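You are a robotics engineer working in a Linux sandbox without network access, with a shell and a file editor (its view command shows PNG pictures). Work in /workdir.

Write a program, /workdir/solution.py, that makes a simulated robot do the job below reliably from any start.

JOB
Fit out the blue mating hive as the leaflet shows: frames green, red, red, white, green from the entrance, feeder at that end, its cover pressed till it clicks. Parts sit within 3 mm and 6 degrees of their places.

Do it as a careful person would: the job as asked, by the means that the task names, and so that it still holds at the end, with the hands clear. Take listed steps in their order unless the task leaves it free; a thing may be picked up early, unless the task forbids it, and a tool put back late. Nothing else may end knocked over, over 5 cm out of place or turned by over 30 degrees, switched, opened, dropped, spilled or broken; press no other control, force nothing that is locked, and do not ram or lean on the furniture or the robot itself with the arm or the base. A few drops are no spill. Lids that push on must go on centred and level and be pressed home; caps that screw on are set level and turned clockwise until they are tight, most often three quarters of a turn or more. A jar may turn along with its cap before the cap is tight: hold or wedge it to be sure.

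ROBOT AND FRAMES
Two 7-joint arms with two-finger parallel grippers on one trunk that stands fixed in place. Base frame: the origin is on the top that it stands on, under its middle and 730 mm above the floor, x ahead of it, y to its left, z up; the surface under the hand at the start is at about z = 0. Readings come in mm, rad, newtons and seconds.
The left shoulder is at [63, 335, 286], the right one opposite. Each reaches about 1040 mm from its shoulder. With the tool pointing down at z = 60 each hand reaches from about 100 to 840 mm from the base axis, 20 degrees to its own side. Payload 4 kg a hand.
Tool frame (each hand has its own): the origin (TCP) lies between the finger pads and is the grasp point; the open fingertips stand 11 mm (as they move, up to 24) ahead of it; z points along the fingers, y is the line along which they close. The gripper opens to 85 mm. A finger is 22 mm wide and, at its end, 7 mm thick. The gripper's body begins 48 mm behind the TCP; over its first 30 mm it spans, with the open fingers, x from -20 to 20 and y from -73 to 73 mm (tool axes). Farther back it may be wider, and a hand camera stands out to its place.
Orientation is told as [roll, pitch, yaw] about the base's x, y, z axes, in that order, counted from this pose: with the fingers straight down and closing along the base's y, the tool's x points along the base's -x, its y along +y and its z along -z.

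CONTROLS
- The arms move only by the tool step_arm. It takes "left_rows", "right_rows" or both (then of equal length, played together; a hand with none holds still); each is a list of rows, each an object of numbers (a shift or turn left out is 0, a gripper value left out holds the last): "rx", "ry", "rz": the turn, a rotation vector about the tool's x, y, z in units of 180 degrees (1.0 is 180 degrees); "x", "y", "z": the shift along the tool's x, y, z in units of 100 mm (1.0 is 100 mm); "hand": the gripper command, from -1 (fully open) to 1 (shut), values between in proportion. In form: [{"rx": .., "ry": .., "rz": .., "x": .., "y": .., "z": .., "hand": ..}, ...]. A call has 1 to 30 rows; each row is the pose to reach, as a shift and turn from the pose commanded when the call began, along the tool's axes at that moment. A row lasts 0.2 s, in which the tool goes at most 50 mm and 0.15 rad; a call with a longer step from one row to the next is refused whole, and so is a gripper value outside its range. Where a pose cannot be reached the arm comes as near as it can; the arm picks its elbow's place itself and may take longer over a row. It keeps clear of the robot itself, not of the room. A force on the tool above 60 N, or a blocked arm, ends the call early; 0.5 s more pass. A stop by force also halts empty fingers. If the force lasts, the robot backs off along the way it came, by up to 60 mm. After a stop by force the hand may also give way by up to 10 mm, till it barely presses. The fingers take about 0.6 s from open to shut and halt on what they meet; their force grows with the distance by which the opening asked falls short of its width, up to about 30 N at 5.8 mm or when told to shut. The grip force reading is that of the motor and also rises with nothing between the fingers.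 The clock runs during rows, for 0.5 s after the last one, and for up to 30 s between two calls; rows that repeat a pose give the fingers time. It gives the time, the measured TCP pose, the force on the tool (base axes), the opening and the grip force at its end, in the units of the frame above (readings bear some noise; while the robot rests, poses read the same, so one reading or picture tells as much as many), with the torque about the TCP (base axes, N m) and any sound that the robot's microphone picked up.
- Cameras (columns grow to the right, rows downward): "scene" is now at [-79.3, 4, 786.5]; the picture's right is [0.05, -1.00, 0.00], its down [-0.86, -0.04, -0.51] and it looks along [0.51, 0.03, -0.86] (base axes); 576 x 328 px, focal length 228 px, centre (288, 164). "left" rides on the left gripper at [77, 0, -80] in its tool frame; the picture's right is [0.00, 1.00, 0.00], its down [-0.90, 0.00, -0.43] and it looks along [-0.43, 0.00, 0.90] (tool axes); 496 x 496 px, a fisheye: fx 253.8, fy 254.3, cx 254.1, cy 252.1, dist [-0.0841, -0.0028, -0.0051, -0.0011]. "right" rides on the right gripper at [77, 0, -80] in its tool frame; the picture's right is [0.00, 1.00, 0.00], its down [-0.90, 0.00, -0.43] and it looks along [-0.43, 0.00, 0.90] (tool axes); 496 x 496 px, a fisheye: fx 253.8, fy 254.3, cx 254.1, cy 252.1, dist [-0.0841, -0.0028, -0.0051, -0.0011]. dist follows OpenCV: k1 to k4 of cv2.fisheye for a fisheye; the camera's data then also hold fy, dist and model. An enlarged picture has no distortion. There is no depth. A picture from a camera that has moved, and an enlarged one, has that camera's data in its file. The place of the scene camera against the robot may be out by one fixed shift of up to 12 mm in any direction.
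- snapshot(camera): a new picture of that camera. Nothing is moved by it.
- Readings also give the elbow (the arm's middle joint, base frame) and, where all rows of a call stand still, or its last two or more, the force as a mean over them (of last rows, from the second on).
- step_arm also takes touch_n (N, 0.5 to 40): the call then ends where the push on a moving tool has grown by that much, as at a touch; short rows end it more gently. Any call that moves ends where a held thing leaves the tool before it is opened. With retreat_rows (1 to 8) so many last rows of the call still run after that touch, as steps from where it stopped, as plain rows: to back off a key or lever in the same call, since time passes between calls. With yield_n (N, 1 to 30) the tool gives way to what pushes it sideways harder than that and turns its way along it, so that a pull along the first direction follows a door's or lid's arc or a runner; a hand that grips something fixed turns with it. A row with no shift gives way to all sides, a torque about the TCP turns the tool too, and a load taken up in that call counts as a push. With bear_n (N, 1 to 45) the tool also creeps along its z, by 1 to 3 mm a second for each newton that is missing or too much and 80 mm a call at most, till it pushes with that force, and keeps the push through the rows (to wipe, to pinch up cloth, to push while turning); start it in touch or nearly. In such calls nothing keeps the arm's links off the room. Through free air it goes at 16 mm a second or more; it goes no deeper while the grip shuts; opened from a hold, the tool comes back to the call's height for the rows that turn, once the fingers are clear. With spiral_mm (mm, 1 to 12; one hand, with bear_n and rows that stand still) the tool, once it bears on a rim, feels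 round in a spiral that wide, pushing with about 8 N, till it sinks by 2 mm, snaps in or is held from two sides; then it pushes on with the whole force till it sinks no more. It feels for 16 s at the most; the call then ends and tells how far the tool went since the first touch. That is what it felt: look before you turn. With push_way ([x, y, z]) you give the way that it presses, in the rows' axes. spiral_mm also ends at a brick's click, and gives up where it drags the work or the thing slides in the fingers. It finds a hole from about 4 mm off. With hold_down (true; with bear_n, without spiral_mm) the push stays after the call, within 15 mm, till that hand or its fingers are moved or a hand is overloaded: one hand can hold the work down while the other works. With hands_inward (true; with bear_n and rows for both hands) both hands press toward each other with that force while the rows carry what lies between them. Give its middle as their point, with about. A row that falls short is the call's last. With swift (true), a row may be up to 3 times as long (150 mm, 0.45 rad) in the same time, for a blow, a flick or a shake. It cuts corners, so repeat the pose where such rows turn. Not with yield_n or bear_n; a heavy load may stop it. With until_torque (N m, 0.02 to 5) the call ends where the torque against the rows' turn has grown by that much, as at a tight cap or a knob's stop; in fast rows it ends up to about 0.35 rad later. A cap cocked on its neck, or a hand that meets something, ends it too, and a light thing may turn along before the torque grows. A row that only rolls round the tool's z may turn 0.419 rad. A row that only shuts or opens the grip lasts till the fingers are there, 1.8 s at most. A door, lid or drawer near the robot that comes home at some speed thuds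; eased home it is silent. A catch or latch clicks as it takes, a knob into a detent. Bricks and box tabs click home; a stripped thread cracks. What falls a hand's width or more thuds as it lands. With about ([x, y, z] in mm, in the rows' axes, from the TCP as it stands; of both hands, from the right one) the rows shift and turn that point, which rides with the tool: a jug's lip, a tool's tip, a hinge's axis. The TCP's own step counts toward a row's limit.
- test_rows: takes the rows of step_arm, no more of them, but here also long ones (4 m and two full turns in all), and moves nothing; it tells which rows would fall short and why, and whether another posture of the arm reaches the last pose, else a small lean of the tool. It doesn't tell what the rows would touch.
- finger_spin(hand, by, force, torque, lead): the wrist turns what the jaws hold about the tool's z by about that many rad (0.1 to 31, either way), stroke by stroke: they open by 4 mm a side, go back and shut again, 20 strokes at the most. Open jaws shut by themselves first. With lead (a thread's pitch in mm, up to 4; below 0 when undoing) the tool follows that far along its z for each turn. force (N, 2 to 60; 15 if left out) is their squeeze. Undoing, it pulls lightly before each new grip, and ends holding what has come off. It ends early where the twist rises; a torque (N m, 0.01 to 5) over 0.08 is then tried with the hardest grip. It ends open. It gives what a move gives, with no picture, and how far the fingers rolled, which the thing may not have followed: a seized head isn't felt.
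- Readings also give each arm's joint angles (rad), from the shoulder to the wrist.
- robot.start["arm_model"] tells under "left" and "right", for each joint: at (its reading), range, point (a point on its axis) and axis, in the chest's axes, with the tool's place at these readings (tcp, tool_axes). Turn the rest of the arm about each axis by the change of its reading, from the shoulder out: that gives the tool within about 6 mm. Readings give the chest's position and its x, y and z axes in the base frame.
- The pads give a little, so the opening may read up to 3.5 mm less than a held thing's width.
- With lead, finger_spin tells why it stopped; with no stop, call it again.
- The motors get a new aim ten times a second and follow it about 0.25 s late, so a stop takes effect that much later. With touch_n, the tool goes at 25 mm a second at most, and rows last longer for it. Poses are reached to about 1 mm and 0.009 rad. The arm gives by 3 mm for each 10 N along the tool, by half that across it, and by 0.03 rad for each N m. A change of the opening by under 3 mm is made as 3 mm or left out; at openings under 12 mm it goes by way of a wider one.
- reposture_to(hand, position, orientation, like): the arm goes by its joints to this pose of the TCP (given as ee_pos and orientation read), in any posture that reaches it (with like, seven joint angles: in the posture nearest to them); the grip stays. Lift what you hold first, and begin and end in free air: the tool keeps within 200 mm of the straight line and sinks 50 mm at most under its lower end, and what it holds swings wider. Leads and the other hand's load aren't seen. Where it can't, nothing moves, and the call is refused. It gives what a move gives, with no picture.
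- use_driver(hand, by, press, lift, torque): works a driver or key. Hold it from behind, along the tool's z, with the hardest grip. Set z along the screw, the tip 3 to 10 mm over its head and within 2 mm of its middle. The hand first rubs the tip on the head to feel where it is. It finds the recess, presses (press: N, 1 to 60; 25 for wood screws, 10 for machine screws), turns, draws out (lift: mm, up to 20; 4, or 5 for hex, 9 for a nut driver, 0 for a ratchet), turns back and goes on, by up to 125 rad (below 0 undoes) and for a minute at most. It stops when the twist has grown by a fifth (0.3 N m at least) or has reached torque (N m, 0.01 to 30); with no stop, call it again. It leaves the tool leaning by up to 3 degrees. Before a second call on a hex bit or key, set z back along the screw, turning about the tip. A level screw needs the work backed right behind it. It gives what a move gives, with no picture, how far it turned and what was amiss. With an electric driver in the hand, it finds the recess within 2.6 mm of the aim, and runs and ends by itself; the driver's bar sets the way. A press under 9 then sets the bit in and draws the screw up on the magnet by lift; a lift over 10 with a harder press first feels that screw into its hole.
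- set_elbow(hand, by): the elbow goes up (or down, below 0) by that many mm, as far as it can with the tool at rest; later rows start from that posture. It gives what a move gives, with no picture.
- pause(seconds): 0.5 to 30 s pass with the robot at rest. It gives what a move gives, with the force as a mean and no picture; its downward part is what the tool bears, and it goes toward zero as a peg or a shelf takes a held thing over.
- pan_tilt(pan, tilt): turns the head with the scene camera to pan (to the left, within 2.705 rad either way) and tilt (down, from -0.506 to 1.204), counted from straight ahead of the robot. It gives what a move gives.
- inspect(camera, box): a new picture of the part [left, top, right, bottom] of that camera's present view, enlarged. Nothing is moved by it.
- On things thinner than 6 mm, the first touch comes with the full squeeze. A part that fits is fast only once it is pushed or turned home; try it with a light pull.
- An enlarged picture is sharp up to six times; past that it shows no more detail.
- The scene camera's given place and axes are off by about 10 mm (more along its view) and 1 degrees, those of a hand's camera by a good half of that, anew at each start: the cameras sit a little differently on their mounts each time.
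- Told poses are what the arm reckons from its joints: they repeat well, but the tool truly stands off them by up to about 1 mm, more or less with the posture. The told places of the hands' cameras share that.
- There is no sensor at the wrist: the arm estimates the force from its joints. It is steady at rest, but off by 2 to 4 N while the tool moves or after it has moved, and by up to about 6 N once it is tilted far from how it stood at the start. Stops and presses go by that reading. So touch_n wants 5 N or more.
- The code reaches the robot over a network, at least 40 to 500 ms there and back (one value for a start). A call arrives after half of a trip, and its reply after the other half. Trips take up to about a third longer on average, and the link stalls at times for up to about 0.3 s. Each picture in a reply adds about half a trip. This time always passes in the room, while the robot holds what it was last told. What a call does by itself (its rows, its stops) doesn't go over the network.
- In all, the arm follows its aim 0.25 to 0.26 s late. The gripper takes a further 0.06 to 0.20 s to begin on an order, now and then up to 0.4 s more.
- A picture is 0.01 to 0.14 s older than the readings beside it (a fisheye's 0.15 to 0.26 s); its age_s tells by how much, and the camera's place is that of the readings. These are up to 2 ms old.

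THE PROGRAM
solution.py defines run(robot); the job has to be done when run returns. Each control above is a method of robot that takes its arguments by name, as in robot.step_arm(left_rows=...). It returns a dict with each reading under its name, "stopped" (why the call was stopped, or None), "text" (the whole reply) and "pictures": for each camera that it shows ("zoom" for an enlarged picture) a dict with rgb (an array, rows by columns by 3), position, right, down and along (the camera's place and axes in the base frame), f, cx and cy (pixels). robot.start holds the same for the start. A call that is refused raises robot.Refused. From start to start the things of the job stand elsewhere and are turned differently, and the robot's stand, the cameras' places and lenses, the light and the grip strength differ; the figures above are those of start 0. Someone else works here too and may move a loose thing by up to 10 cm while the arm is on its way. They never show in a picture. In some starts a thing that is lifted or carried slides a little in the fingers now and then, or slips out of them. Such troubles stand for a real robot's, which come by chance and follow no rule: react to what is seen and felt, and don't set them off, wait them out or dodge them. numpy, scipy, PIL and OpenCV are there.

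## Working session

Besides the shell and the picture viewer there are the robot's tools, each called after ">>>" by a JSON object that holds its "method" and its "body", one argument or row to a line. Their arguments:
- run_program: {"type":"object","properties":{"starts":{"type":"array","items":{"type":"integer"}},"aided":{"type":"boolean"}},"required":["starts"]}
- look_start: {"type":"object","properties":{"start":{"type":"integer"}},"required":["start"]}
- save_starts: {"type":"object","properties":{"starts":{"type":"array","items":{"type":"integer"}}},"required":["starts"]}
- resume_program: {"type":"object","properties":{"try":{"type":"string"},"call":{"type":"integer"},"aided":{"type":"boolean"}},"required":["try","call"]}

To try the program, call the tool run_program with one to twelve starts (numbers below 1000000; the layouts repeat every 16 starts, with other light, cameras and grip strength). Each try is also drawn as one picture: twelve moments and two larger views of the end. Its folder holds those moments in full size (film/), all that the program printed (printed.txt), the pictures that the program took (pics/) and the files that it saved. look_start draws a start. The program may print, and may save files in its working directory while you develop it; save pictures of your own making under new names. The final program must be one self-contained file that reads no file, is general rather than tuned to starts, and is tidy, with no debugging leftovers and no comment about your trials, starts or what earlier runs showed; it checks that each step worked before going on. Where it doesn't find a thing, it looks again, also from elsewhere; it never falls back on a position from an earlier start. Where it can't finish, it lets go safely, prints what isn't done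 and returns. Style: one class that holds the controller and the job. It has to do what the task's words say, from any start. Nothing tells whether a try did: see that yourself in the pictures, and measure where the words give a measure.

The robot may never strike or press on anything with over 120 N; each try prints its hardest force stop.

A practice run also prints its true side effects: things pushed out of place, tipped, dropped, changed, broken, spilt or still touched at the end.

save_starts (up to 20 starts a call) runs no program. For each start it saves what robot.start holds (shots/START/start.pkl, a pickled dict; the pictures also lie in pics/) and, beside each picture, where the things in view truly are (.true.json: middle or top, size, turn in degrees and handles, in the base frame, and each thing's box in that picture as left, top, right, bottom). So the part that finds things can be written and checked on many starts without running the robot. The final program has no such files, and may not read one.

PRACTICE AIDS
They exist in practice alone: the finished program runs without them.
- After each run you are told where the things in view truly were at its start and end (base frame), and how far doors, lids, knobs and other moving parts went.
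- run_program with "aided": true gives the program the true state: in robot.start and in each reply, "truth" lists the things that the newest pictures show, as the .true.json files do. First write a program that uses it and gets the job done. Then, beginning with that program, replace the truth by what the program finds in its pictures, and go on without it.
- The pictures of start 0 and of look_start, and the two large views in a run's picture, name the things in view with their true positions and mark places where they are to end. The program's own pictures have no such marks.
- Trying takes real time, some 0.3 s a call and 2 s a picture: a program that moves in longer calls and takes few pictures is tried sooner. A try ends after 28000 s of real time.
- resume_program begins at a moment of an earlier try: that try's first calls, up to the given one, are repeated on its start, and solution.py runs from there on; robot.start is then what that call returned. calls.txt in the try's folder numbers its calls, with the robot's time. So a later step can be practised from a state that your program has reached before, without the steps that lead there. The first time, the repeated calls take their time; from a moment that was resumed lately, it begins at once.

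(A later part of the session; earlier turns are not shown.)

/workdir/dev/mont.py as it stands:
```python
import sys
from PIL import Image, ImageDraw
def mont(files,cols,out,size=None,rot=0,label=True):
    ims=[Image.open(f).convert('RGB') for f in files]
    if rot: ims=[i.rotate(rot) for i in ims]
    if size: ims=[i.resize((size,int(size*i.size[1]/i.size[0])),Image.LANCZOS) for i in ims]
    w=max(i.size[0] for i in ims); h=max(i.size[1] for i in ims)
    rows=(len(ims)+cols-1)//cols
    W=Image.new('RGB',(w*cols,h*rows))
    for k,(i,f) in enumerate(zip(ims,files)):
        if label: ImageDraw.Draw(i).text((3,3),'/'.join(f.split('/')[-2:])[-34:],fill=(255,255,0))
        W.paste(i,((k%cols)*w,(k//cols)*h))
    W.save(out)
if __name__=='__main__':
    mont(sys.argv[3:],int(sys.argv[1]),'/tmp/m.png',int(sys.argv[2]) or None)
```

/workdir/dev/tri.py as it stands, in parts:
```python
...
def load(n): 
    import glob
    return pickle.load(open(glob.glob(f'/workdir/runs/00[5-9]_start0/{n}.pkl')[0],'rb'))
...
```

View /workdir/start0/pics/000_scene.png

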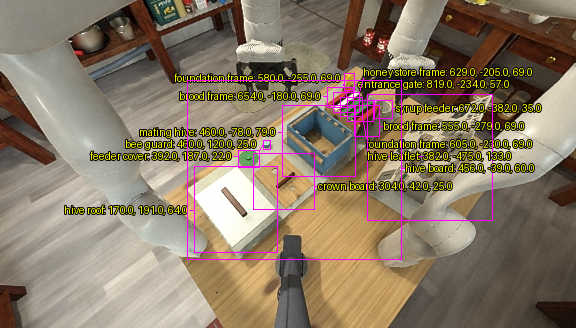

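```bash
cd /workdir; python3 - <<'E'
import json
for s in range(16):
    t=json.load(open(f'shots/{s}/pics/000_scene.true.json'))['things']
    print(s,[(x['name'][:6],x['centre'][:2],x['yaw']) for x in t if x['name'].startswith(('honey','mating','hive b','hive l','queen'))])
E
grep -n "frame" -A22 runs/008_start0/printed.txt | cut -c1-230 | sed -n 1,130p
```

```text
0 [('honey ', [629.0, -205.0], 135.0), ('queen ', [750.0, -304.0], 135.0), ('mating', [460.0, -78.0], 135.0), ('hive l', [382.0, -475.0], 144.0), ('hive b', [456.0, -39.0], 135.0)]
1 [('honey ', [629.0, -205.0], 135.0), ('queen ', [750.0, -304.0], 135.0), ('mating', [460.0, -78.0], 135.0), ('hive l', [363.0, -457.0], 149.0), ('hive b', [456.0, -39.0], 135.0)]
2 [('honey ', [629.0, -205.0], 135.0), ('queen ', [750.0, -304.0], 135.0), ('mating', [460.0, -77.0], 135.0), ('hive l', [447.0, -470.0], 142.0), ('hive b', [456.0, -39.0], 135.0)]
3 [('honey ', [629.0, -205.0], 135.0), ('queen ', [750.0, -304.0], 135.0), ('mating', [460.0, -77.0], 135.0), ('hive b', [456.0, -39.0], 135.0), ('hive l', [332.0, -417.0], 153.0)]
4 [('honey ', [629.0, -205.0], 135.0), ('queen ', [750.0, -304.0], 135.0), ('mating', [460.0, -77.0], 135.0), ('hive l', [423.0, -454.0], 139.0), ('hive b', [456.0, -39.0], 135.0)]
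5 [('honey ', [629.0, -205.0], 135.0), ('queen ', [750.0, -304.0], 135.0), ('mating', [460.0, -77.0], 135.0), ('hive b', [456.0, -39.0], 135.0), ('hive l', [355.0, -499.0], 147.0)]
6 [('honey ', [629.0, -205.0], 135.0), ('queen ', [750.0, -304.0], 135.0), ('mating', [460.0, -77.0], 135.0), ('hive l', [471.0, -485.0], 136.0), ('hive b', [456.0, -39.0], 135.0)]
7 [('honey ', [629.0, -205.0], 135.0), ('queen ', [750.0, -304.0], 135.0), ('hive l', [466.0, -521.0], 125.0), ('mating', [460.0, -77.0], 135.0), ('hive b', [456.0, -39.0], 135.0)]
8 [('honey ', [629.0, -205.0], 135.0), ('queen ', [750.0, -304.0], 135.0), ('mating', [460.0, -77.0], 135.0), ('hive l', [436.0, -523.0], 137.0), ('hive b', [456.0, -39.0], 135.0)]
9 [('honey ', [629.0, -205.0], 135.0), ('queen ', [750.0, -304.0], 135.0), ('mating', [460.0, -77.0], 135.0), ('hive b', [456.0, -39.0], 135.0), ('hive l', [443.0, -518.0], 137.0)]
10 [('honey ', [629.0, -205.0], 135.0), ('queen ', [750.0, -304.0], 135.0), ('hive l', [404.0, -512.0], 138.0), ('mating', [460.0, -77.0], 135.0), ('hive b', [456.0, -39.0], 135.0)]
11 [('honey ', [629.0, -205.0], 135.0), ('queen ', [750.0, -304.0], 135.0), ('hive l', [397.0, -506.0], 140.0), ('mating', [460.0, -77.0], 135.0), ('hive b', [456.0, -39.0], 135.0)]
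12 [('honey ', [629.0, -205.0], 135.0), ('queen ', [750.0, -304.0], 135.0), ('hive l', [417.0, -474.0], 128.0), ('mating', [460.0, -77.0], 135.0), ('hive b', [456.0, -39.0], 135.0)]
13 [('honey ', [629.0, -205.0], 135.0), ('queen ', [750.0, -304.0], 135.0), ('mating', [460.0, -77.0], 135.0), ('hive l', [507.0, -497.0], 136.0), ('hive b', [456.0, -39.0], 135.0)]
14 [('honey ', [629.0, -205.0], 135.0), ('queen ', [750.0, -304.0], 135.0), ('mating', [460.0, -77.0], 135.0), ('hive b', [456.0, -39.0], 135.0), ('hive l', [373.0, -513.0], 146.0)]
15 [('honey ', [629.0, -205.0], 135.0), ('queen ', [750.0, -304.0], 135.0), ('mating', [460.0, -78.0], 135.0), ('hive l', [364.0, -483.0], 127.0), ('hive b', [456.0, -39.0], 135.0)]
28:== frame0
29-right t 43.7 at [536.4  -1.9 229.8] err [-0.3 -1.  -0.2] ang [-0.16 -0.16 -0.01] F [1.6, 0.3, -0.7] w 24.0 0.0 q [0.78, 0.712, 0.372, 1.098, -0.241, 1.372, -1.23]
30-right t 45.9 at [ 550.9 -283.8  241.2] err [-0.6 -0.8  0.2] ang [ 0.16 -0.16  0.1 ] F [2.4, 3.3, 0.5] w 30.0 0.0 q [0.356, 0.501, 0.424, 1.443, -0.213, 1.239, -0.693]
31-right t 46.6 at [ 579.2 -255.   241.3] err [-0.5 -0.3  0.3] ang [-0.16 -0.    0.1 ] F [0.8, 0.3, 1.1] w 30.0 0.1 q [0.38, 0.576, 0.414, 1.316, -0.227, 1.295, -0.749]
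32-right t 48.6 at [ 580.9 -255.3  136.6] err [ 1.2 -0.6  5.6] ang [ 0.   -0.41  0.1 ] F [2.4, 0.8, 10.3] w 30.0 0.7 q [0.375, 0.684, 0.396, 1.489, -0.291, 1.019, -0.691]
33-   exact 0 [-1.16  0.56 -5.6 ] [-0.    0.41 -0.1 ]
34-   exact 1 [-1.06  0.76 -5.2 ] [-0.85  0.85 -0.1 ]
35-   exact 2 [-3.06 -1.54 -5.3 ] [-0.08  0.49 -0.22]
36-   grip 0 -> 18.0 29.9 [1.6, 1.9, 3.3] 52.4 []
37-right t 54.8 at [ 580.  -258.2  259.9] err [ 0.3 -3.5 18.9] ang [ 1.38 -2.43  0.24] F [0.7, 1.1, 0.8] w 18.0 0.0 q [0.368, 0.531, 0.415, 1.332, -0.241, 1.283, -0.728]
38-right t 55.8 at [ 579.2 -259.1  279.1] err [-0.5 -4.4 19.1] ang [ 1.38 -2.43  0.12] F [1.0, 0.4, 2.3] w 18.0 0.1 q [0.367, 0.517, 0.419, 1.29, -0.234, 1.335, -0.735]
39-right t 57.5 at [497.5 -43.6 281.3] err [-0.9 -4.4 21.3] ang [ 1.22 -2.43  0.12] F [2.2, 0.7, 2.3] w 18.0 0.0 q [0.794, 0.506, 0.361, 1.293, -0.176, 1.326, -1.222]
40-right t 59.1 at [500.4 -42.2 191.5] err [ 2.  -3.  20.5] ang [ 1.38 -2.27  0.12] F [0.2, 1.0, 0.4] w 18.0 0.0 q [0.798, 0.588, 0.363, 1.459, -0.227, 1.087, -1.176]
41-   exact 0 [ -2.01   3.02 -20.5 ] [-1.38  2.27 -0.12]
42-   exact 1 [-1.01 -1.48 -0.2 ] [-0.16 -0.   -0.28]
43-   exact 2 [-0.11  0.62 -0.4 ] [-0.16  0.    0.18]
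44-STOP stopped in row 6 (right hand): the force on the tool changed by as much as was asked; the commanded pose now lies on the row's line, as far along as the tool got
45-right t 64.2 at [499.2 -38.4 155.4] err [ 3.9 -1.4 31.5] ang [ 1.33 -2.31  0.04] F [1.0, -0.2, 2.6] w 18.0 0.0 q [0.794, 0.663, 0.353, 1.447, -0.237, 1.077, -1.185]
46-   seat dz [0.80894847 0.7767767  6.4       ] stopped in row 6 (right hand): the force on the tool changed by as much as was asked; the commanded pose now lies on the row's line, as far along as the tool got []
47-   after [0.90894847 0.7767767  6.4       ] [1.1, -0.1, 2.3]
48-   grip 22 -> 21.6 0.1 [0.0, -1.2, 2.0] 66.2 []
49-   open [0.60894847 0.3767767  6.4       ]
50-right t 67.5 at [499.5 -38.8 226.3] err [ 0.3 -0.4  0.9] ang [0. 0. 0.] F [1.7, 0.2, 0.1] w 22.0 0.0 q [0.798, 0.592, 0.368, 1.332, -0.206, 1.258, -1.213]
--
52:== frame1
53-right t 69.2 at [499.2 -38.7 230.4] err [ 0.  -0.3  0.4] ang [0.16 0.   0.28] F [2.0, 0.4, 0.3] w 22.0 0.1 q [0.791, 0.583, 0.363, 1.328, -0.209, 1.264, -1.201]
54-right t 71.2 at [ 527.3 -308.   240.4] err [ 0.6 -0.2 -0.6] ang [ 0.32 -0.08  0.27] F [1.4, 0.8, 1.5] w 30.0 0.0 q [0.314, 0.445, 0.41, 1.534, -0.192, 1.203, -0.649]
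55-right t 72.0 at [ 556.  -278.9  240.6] err [ 1.   0.6 -0.4] ang [0.   0.   0.28] F [1.2, -0.3, 0.7] w 30.0 0.0 q [0.346, 0.515, 0.4, 1.419, -0.204, 1.248, -0.709]
56-right t 74.0 at [ 556.5 -278.8  135.8] err [1.5 0.7 4.8] ang [ 0.49 -0.48  0.33] F [-2.3, 0.9, 13.8] w 30.0 0.0 q [0.335, 0.628, 0.38, 1.597, -0.279, 0.962, -0.641]
57-   exact 0 [-1.51 -0.69 -4.8 ] [-0.49  0.48 -0.33]
58-   exact 1 [-1.01 -0.29 -4.7 ] [-0.32  0.65  0.12]
59-   exact 2 [-1.41 -0.39 -4.6 ] [-0.41  0.41  0.01]
60-   grip 0 -> 18.0 29.8 [0.1, 1.0, 26.1] 78.0 []
61-right t 80.3 at [ 555.4 -279.6  241.6] err [ 0.4 -0.1  0.6] ang [-0.08 -0.08 -0.01] F [0.9, 0.3, -1.2] w 18.0 29.9 q [0.358, 0.513, 0.415, 1.422, -0.209, 1.25, -0.709]
62-right t 81.3 at [ 555.4 -279.4  260.2] err [0.4 0.1 0.2] ang [-0.08 -0.08 -0.01] F [2.0, 0.4, 0.6] w 18.0 29.9 q [0.356, 0.499, 0.419, 1.382, -0.202, 1.302, -0.716]
63-right t 83.1 at [473.1 -63.4 260.4] err [-0.5  0.5  0.4] ang [0.04 0.12 0.16] F [1.1, 0.3, -0.5] w 18.0 30.5 q [0.787, 0.478, 0.346, 1.403, -0.164, 1.29, -1.211]
64-right t 84.6 at [473.8 -64.4 170.4] err [ 0.2 -0.5 -0.6] ang [0.12 0.2  0.16] F [1.3, 0.2, 0.5] w 18.0 30.4 q [0.787, 0.569, 0.347, 1.566, -0.218, 1.045, -1.162]
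65-   exact 0 [-0.16  0.47  0.6 ] [-0.12 -0.2  -0.16]
66-   exact 1 [ 0.14 -0.83 -0.7 ] [-0.2  -0.12 -0.16]
67-   exact 2 [ 0.04  0.17 -0.1 ] [0.28 0.44 0.3 ]
68-STOP stopped in row 7 (right hand): the force on the tool changed by as much as was asked; the commanded pose now lies on the row's line, as far along as the tool got
69-right t 89.9 at [473.6 -64.4 149.4] err [-0.1 -0.3  4.6] ang [ 0.04 -0.12  0.24] F [2.0, 1.2, 2.5] w 18.0 29.8 q [0.785, 0.595, 0.34, 1.597, -0.225, 0.988, -1.157]
70-   seat dz [-0.04231419 -0.47448596  0.4       ] stopped in row 7 (right hand): the force on the tool changed by as much as was asked; the commanded pose now lies on the row's line, as far along as the tool got []
71-   after [ 0.05768581 -0.47448596  0.4       ] [1.8, 1.2, 2.2]
72-   grip 26 -> 26.4 0.1 [2.3, 1.1, 1.6] 92.1 []
73-   open [-0.04231419 -0.47448596  0.3       ]
74-right t 93.5 at [473.5 -64.4 219.8] err [-0.1  0.   0.4] ang [ 0.08 -0.08 -0.  ] F [1.8, 0.7, 0.5] w 26.4 0.0 q [0.796, 0.511, 0.358, 1.489, -0.187, 1.175, -1.189]
--
76:== frame2
77-right t 95.2 at [473.7 -64.4 229.5] err [ 0.1  0.  -0.5] ang [0.   0.   0.22] F [0.9, 1.4, 0.0] w 26.4 0.0 q [0.796, 0.504, 0.36, 1.468, -0.183, 1.203, -1.194]
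78-right t 97.0 at [ 625.6 -209.3  240.9] err [-0.1 -0.5 -0.1] ang [0.16 0.16 0.28] F [0.9, 0.4, -0.5] w 30.4 0.2 q [0.377, 0.707, 0.361, 1.07, -0.237, 1.405, -0.838]
79-right t 97.7 at [ 653.7 -180.2  240.3] err [-0.3  0.3 -0.7] ang [-0.08  0.08  0.22] F [1.8, 1.4, 1.1] w 30.4 0.0 q [0.386, 0.801, 0.356, 0.885, -0.253, 1.492, -0.894]
80-right t 99.7 at [ 654.4 -179.3  132.3] err [0.4 1.2 1.3] ang [0.   0.   0.22] F [5.0, 2.7, 4.6] w 30.0 0.0 q [0.396, 0.876, 0.332, 1.091, -0.271, 1.213, -0.864]
81-   exact 0 [-0.41 -1.19 -1.3 ] [ 0.    0.   -0.22]
82-   exact 1 [ 0.29 -1.49  0.8 ] [-0.24  0.08  0.18]
83-   exact 2 [-0.21 -0.59  1.3 ] [ 0.04 -0.36  0.18]
84-   grip 0 -> 18.0 29.8 [4.3, 3.4, 0.6] 103.5 []
85-right t 105.7 at [ 653.8 -180.8  241.1] err [-0.2 -0.3  0.1] ang [ 0.04  0.2  -0.07] F [1.2, 0.4, -0.6] w 18.0 29.5 q [0.377, 0.801, 0.344, 0.881, -0.246, 1.494, -0.901]
86-right t 106.9 at [ 654.1 -180.5  259.4] err [ 0.1 -0.  -0.6] ang [ 0.04  0.2  -0.07] F [0.8, -0.1, -0.9] w 18.0 29.2 q [0.372, 0.798, 0.344, 0.827, -0.244, 1.55, -0.909]
87-right t 109.4 at [449.5 -88.4 260.2] err [0.6 0.3 0.2] ang [ 0.04  0.2  -0.07] F [0.9, 1.2, -0.6] w 18.0 29.7 q [0.796, 0.403, 0.361, 1.522, -0.15, 1.244, -1.199]
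88-right t 111.1 at [449.4 -88.3 170.8] err [ 0.5  0.4 -0.2] ang [ 0.04  0.2  -0.07] F [1.5, 0.9, 1.0] w 18.0 29.6 q [0.775, 0.501, 0.332, 1.684, -0.192, 0.993, -1.162]
89-   exact 0 [-0.51 -0.37  0.2 ] [-0.04 -0.2   0.07]
90-   exact 1 [ 0.79 -0.27  0.1 ] [-0.04 -0.2   0.07]
91-   exact 2 [-0.11  0.03 -0.6 ] [-0.16  0.32  0.13]
92-STOP stopped in row 7 (right hand): the force on the tool changed by as much as was asked; the commanded pose now lies on the row's line, as far along as the tool got
93-right t 117.2 at [448.9 -89.  147.9] err [-0.2  0.3  3.2] ang [ 0.08  0.16 -0.05] F [2.2, 1.2, 1.7] w 18.0 30.5 q [0.771, 0.531, 0.323, 1.717, -0.199, 0.929, -1.154]
94-   seat dz [ 0.00642315 -0.32574862 -1.1       ] stopped in row 7 (right hand): the force on the tool changed by as much as was asked; the commanded pose now lies on the row's line, as far along as the tool got []
95-   after [ 0.00642315 -0.32574862 -1.1       ] [2.0, 1.2, 0.8]
96-   grip 26 -> 26.4 0.1 [1.9, 1.0, 0.8] 119.2 []
97-   open [ 0.00642315 -0.32574862 -1.2       ]
98-right t 120.5 at [449.4 -88.2 219. ] err [0.5 0.8 1.1] ang [-0.04 -0.12  0.  ] F [1.2, 0.3, 0.1] w 26.4 0.0 q [0.789, 0.44, 0.342, 1.607, -0.155, 1.122, -1.19]
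--
100:== frame3
101-right t 122.3 at [448.8 -88.9 229.8] err [-0.1  0.1 -0.2] ang [-0.16  0.08  0.22] F [0.8, -0.1, 0.3] w 26.4 0.0 q [0.789, 0.428, 0.344, 1.587, -0.15, 1.155, -1.194]
102-right t 124.0 at [ 601.5 -234.4  241. ] err [ 0.5 -0.9  0. ] ang [-0.04  0.2   0.22] F [1.1, 1.0, -0.2] w 30.4 0.1 q [0.363, 0.635, 0.361, 1.203, -0.215, 1.346, -0.801]
103-right t 124.8 at [ 629.4 -205.1  240.8] err [ 0.2  0.1 -0.2] ang [-0.36  0.04  0.22] F [1.0, 1.0, 1.2] w 30.4 0.2 q [0.38, 0.719, 0.356, 1.045, -0.229, 1.417, -0.853]
104-STOP stopped in row 6 (right hand): the force on the tool passed its limit at 60 N (the readings are from after the stop); the commanded pose is now the measured one
105-right t 127.0 at [ 629.  -204.7  136.7] err [-0.2  0.5  5.7] ang [-0.28  0.12  0.22] F [1.8, 0.4, 0.9] w 30.4 0.0 q [0.382, 0.803, 0.328, 1.232, -0.253, 1.148, -0.826]
106-   exact 0 [ 0.24 -0.54 -5.7 ] [ 0.28 -0.12 -0.22]
107-   exact 1 [-0.46 -0.94 -5.2 ] [ 0.24 -0.08 -0.22]
108-   exact 2 [-0.96 -0.84 -5.2 ] [-0.08 -0.08  0.18]
109-   grip 0 -> 18.0 30.7 [-4.4, 1.6, 23.1] 131.1 []
110-right t 133.4 at [ 629.1 -205.4  241.2] err [-0.1 -0.2  0.2] ang [ 0.28 -0.12 -0.3 ] F [2.1, 0.8, -1.8] w 18.0 30.2 q [0.37, 0.71, 0.34, 1.058, -0.227, 1.403, -0.86]
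111-right t 134.4 at [ 629.1 -206.2  259.5] err [-0.1 -1.  -0.5] ang [ 0.28 -0.12 -0.3 ] F [1.9, 0.6, -1.9] w 18.0 30.4 q [0.365, 0.703, 0.342, 1.012, -0.223, 1.457, -0.864]
112-right t 136.9 at [ 424.8 -114.2  260.5] err [ 0.7 -0.8  0.5] ang [ 0.2   0.36 -0.01] F [0.7, 1.5, -1.3] w 18.0 29.8 q [0.754, 0.321, 0.307, 1.635, -0.108, 1.204, -1.206]
113-STOP stopped in row 5 (right hand): the held thing left the tool; the commanded pose is now the measured one
114-right t 139.0 at [ 422.3 -108.9  173.3] err [-1.8  4.5  2.3] ang [-0.08 -0.32  0.5 ] F [-1.9, 4.3, 2.7] w 0.0 19.7 q [0.752, 0.421, 0.283, 1.799, -0.138, 0.935, -1.189]
115-   exact 0 [ 1.84 -4.52 -2.3 ] [ 0.08  0.32 -0.5 ]
116-   exact 1 [-0.36 -0.12 -1.5 ] [ 0.   0.  -0.1]
117-   exact 2 [-0.46 -0.22  0.2 ] [ 0.08  0.08 -0.1 ]
118-STOP stopped in row 5 (right hand): the force on the tool changed by as much as was asked; the commanded pose now lies on the row's line, as far along as the tool got
119-right t 143.6 at [ 423.  -113.1  162.5] err [-0.3  0.7 18.8] ang [-0.37 -0.53  0.08] F [-1.7, 4.6, 2.6] w 0.0 19.9 q [0.745, 0.436, 0.283, 1.82, -0.141, 0.901, -1.187]
120-   seat dz [-1.14483951  0.32298872 13.5       ] stopped in row 5 (right hand): the force on the tool changed by as much as was asked; the commanded pose now lies on the row's line, as far along as the tool got []
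121-   after [-0.44483951 -0.67701128 13.7       ] [-2.0, 4.3, 1.3]
122-   grip 26 -> 26.0 0.1 [-2.0, 4.2, 2.5] 146.0 []
--
126:== frame4
127-right t 149.9 at [ 424.5 -116.3  232. ] err [ 1.5 -3.2 -0.5] ang [ 0.25  0.57 -0.41] F [0.4, 0.6, 0.8] w 26.0 0.1 q [0.737, 0.349, 0.295, 1.695, -0.12, 1.122, -1.197]
128-right t 151.7 at [ 577.1 -262.9  238. ] err [ 0.9 -4.6 -3. ] ang [ 0.37  0.77 -0.41] F [1.7, 1.1, 1.0] w 30.0 0.1 q [0.314, 0.572, 0.335, 1.318, -0.194, 1.295, -0.766]
129-right t 152.4 at [ 605.4 -233.7  237.6] err [ 0.9 -3.7 -3.4] ang [ 0.16  0.73 -0.41] F [2.2, 1.4, 1.3] w 30.0 0.0 q [0.339, 0.651, 0.328, 1.18, -0.204, 1.354, -0.82]
130-right t 154.5 at [ 605.1 -233.2  136.3] err [ 0.6 -3.2  5.3] ang [ 0.08  0.49 -0.41] F [-1.0, 0.9, 15.7] w 30.8 1.4 q [0.339, 0.74, 0.302, 1.354, -0.232, 1.089, -0.794]
131-   exact 0 [-0.61  3.21 -5.3 ] [-0.08 -0.49  0.41]
132-   exact 1 [-0.81  2.31 -5.  ] [ 0.65 -0.08  0.07]
133-   exact 2 [-1.11  2.11 -5.  ] [ 0.2 -0.2 -0.1]
134-   grip 0 -> 18.0 29.8 [-0.8, -5.1, 22.7] 158.3 []
135-right t 160.6 at [ 605.2 -234.4  238. ] err [ 0.7 -4.4 -3. ] ang [ 0.45  0.28 -0.18] F [1.7, 1.1, 0.4] w 18.0 29.6 q [0.332, 0.642, 0.314, 1.192, -0.201, 1.34, -0.817]
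136-right t 161.6 at [ 605.6 -234.   257.5] err [ 1.1 -4.  -2.5] ang [ 0.49  0.32 -0.18] F [2.3, 1.1, 0.8] w 18.0 30.0 q [0.328, 0.632, 0.316, 1.145, -0.197, 1.398, -0.824]
137-right t 163.4 at [ 401.7 -141.5  260.3] err [ 2.3 -3.3  0.3] ang [ 0.49  0.08 -0.3 ] F [3.2, 1.8, 2.1] w 18.0 30.3 q [0.705, 0.241, 0.264, 1.745, -0.077, 1.164, -1.208]
138-right t 164.9 at [ 404.9 -136.   180.4] err [5.5 2.2 9.4] ang [ 0.61 -0.04 -0.13] F [7.3, 8.1, 19.3] w 20.0 29.8 q [0.721, 0.353, 0.286, 1.883, -0.136, 0.918, -1.155]
139-   exact 0 [-5.5  -2.17 -9.4 ] [-0.61  0.04  0.13]
140-   exact 1 [-5.   -1.97 -9.2 ] [-0.36  0.36  0.01]
141-   exact 2 [ 5.2   3.33 12.5 ] [ 0.41 -0.57 -0.22]
142-STOP stopped in row 2 (right hand): the force on the tool changed by as much as was asked; the commanded pose now lies on the row's line, as far along as the tool got
143-right t 169.1 at [ 401.2 -134.   168.4] err [ 7.1  5.  29.5] ang [ 1.21 -0.65  0.08] F [9.4, 8.0, 3.2] w 18.4 29.6 q [0.73, 0.36, 0.281, 1.92, -0.134, 0.862, -1.166]
144-   seat dz [ 1.80389783  4.17172606 19.4       ] stopped in row 2 (right hand): the force on the tool changed by as much as was asked; the commanded pose now lies on the row's line, as far along as the tool got []
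145-   after [ 1.80389783  4.17172606 19.4       ] [9.3, 7.9, 3.1]
146-   grip 22 -> 24.0 0.5 [4.7, 5.2, 7.7] 172.7 []
147-   open [ 4.30389783  6.47172606 23.        ]
148-right t 174.1 at [ 398.4 -136.7  237. ] err [-2.8 -2.7 -1.4] ang [-0.36  0.53 -0.17] F [1.1, 1.9, 0.0] w 22.4 0.0 q [0.747, 0.262, 0.295, 1.799, -0.087, 1.086, -1.21]
```

```bash
cd /workdir; R=runs/008_start0; python3 dev/mont.py 4 400 $R/frame0_pre.png $R/frame0_held.png $R/frame1_pre.png $R/frame1_held.png $R/frame1_hov.png $R/frame1_done.png $R/frame3_held.png $R/frame3_hov.png $R/cage_pre.png $R/cage_held.png $R/gate_pre.png $R/gate_held.png
```

```text
(no output)
```

View /tmp/m.png

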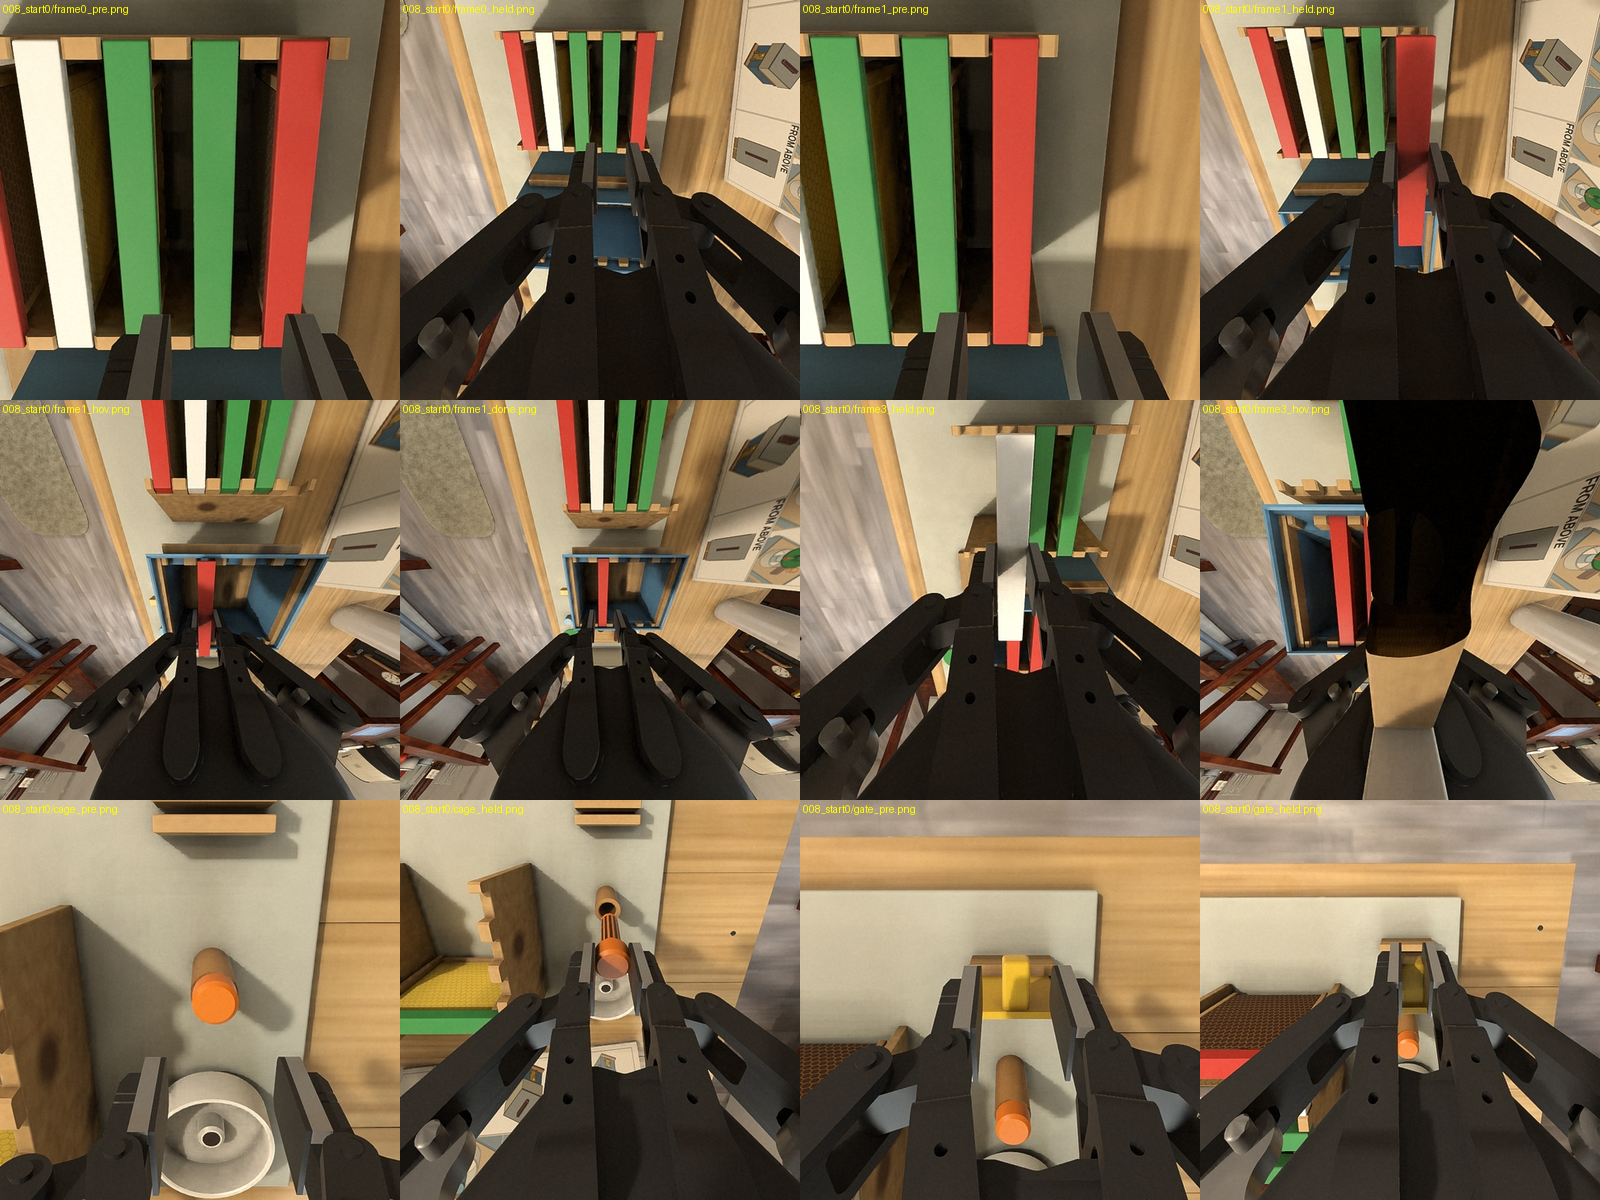

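```bash
cd /workdir; R=runs/008_start0; python3 dev/mont.py 4 400 $R/crown_pre.png $R/crown_held.png $R/feeder_pre.png $R/feeder_held.png $R/guard_pre.png $R/guard_held.png $R/cover_pre.png $R/cover_held.png $R/cover_hov.png $R/roof_pre.png $R/roof_held.png $R/gate_done.png; cp /tmp/m.png /tmp/m2.png; python3 dev/mont.py 4 480 shots/{1,2,3,4,5,6,7,8,9,10,11,12,13,14,15,0}/pics/000_scene.png; sed -n '/== feeder/,$p' $R/printed.txt | grep -v exact | cut -c1-170 | grep -E "==|seat|after|heard|grip"
```

```text
== feeder
   grip 0 -> 18.0 30.3 [1.5, 0.7, 0.3] 256.3 []
   seat dz [ 0.47240444 -0.05976734  7.4       ] stopped in row 4 (right hand): the force on the tool changed by as much as was asked; the commanded pose now lies on the 
   after [-0.42759556 -0.25976734  7.9       ] [1.5, 1.3, 2.0]
   grip 28 -> 27.6 0.1 [0.8, 1.3, 1.0] 270.4 []
== guard
   grip 0 -> 28.0 29.8 [0.1, -0.4, -0.6] 287.3 []
   seat dz [0.47240444 0.04023266 9.5       ] stopped in row 6 (left hand): the force on the tool changed by as much as was asked; the commanded pose now lies on the row'
   after [ 0.47240444 -0.05976734  9.5       ] [0.3, 0.3, 0.0]
   grip 38 -> 38.0 0.1 [0.4, 0.3, -0.2] 302.5 []
== cover
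   grip 0 -> 24.0 29.8 [0.0, 0.6, 1.2] 315.0 []
   seat dz [1.97240444 1.14023266 9.3       ] stopped in row 4 (left hand): the force on the tool changed by as much as was asked; the commanded pose now lies on the row'
   after [2.07240444 1.14023266 9.3       ] [1.6, 0.2, 2.2]
right_grip_width: 27.6
heard: snap
   after [4.37240444 1.74023266 6.2       ] [-3.7, 8.0, 39.3]
   grip 34 -> 33.6 0.1 [2.0, 0.8, 0.0] 333.3 []
== roof
   grip 0 -> 20.0 29.7 [0.2, 0.2, 0.3] 349.7 []
   seat dz [ 0.70642315  2.07425138 35.5       ] stopped in row 6 (left hand): the force on the tool changed by as much as was asked; the commanded pose now lies on the r
   after [ 0.40642315  1.67425138 36.        ] [0.6, -1.5, 0.0]
   grip 30 -> 30.4 0.1 [-1.1, -1.6, -1.0] 365.8 []
```

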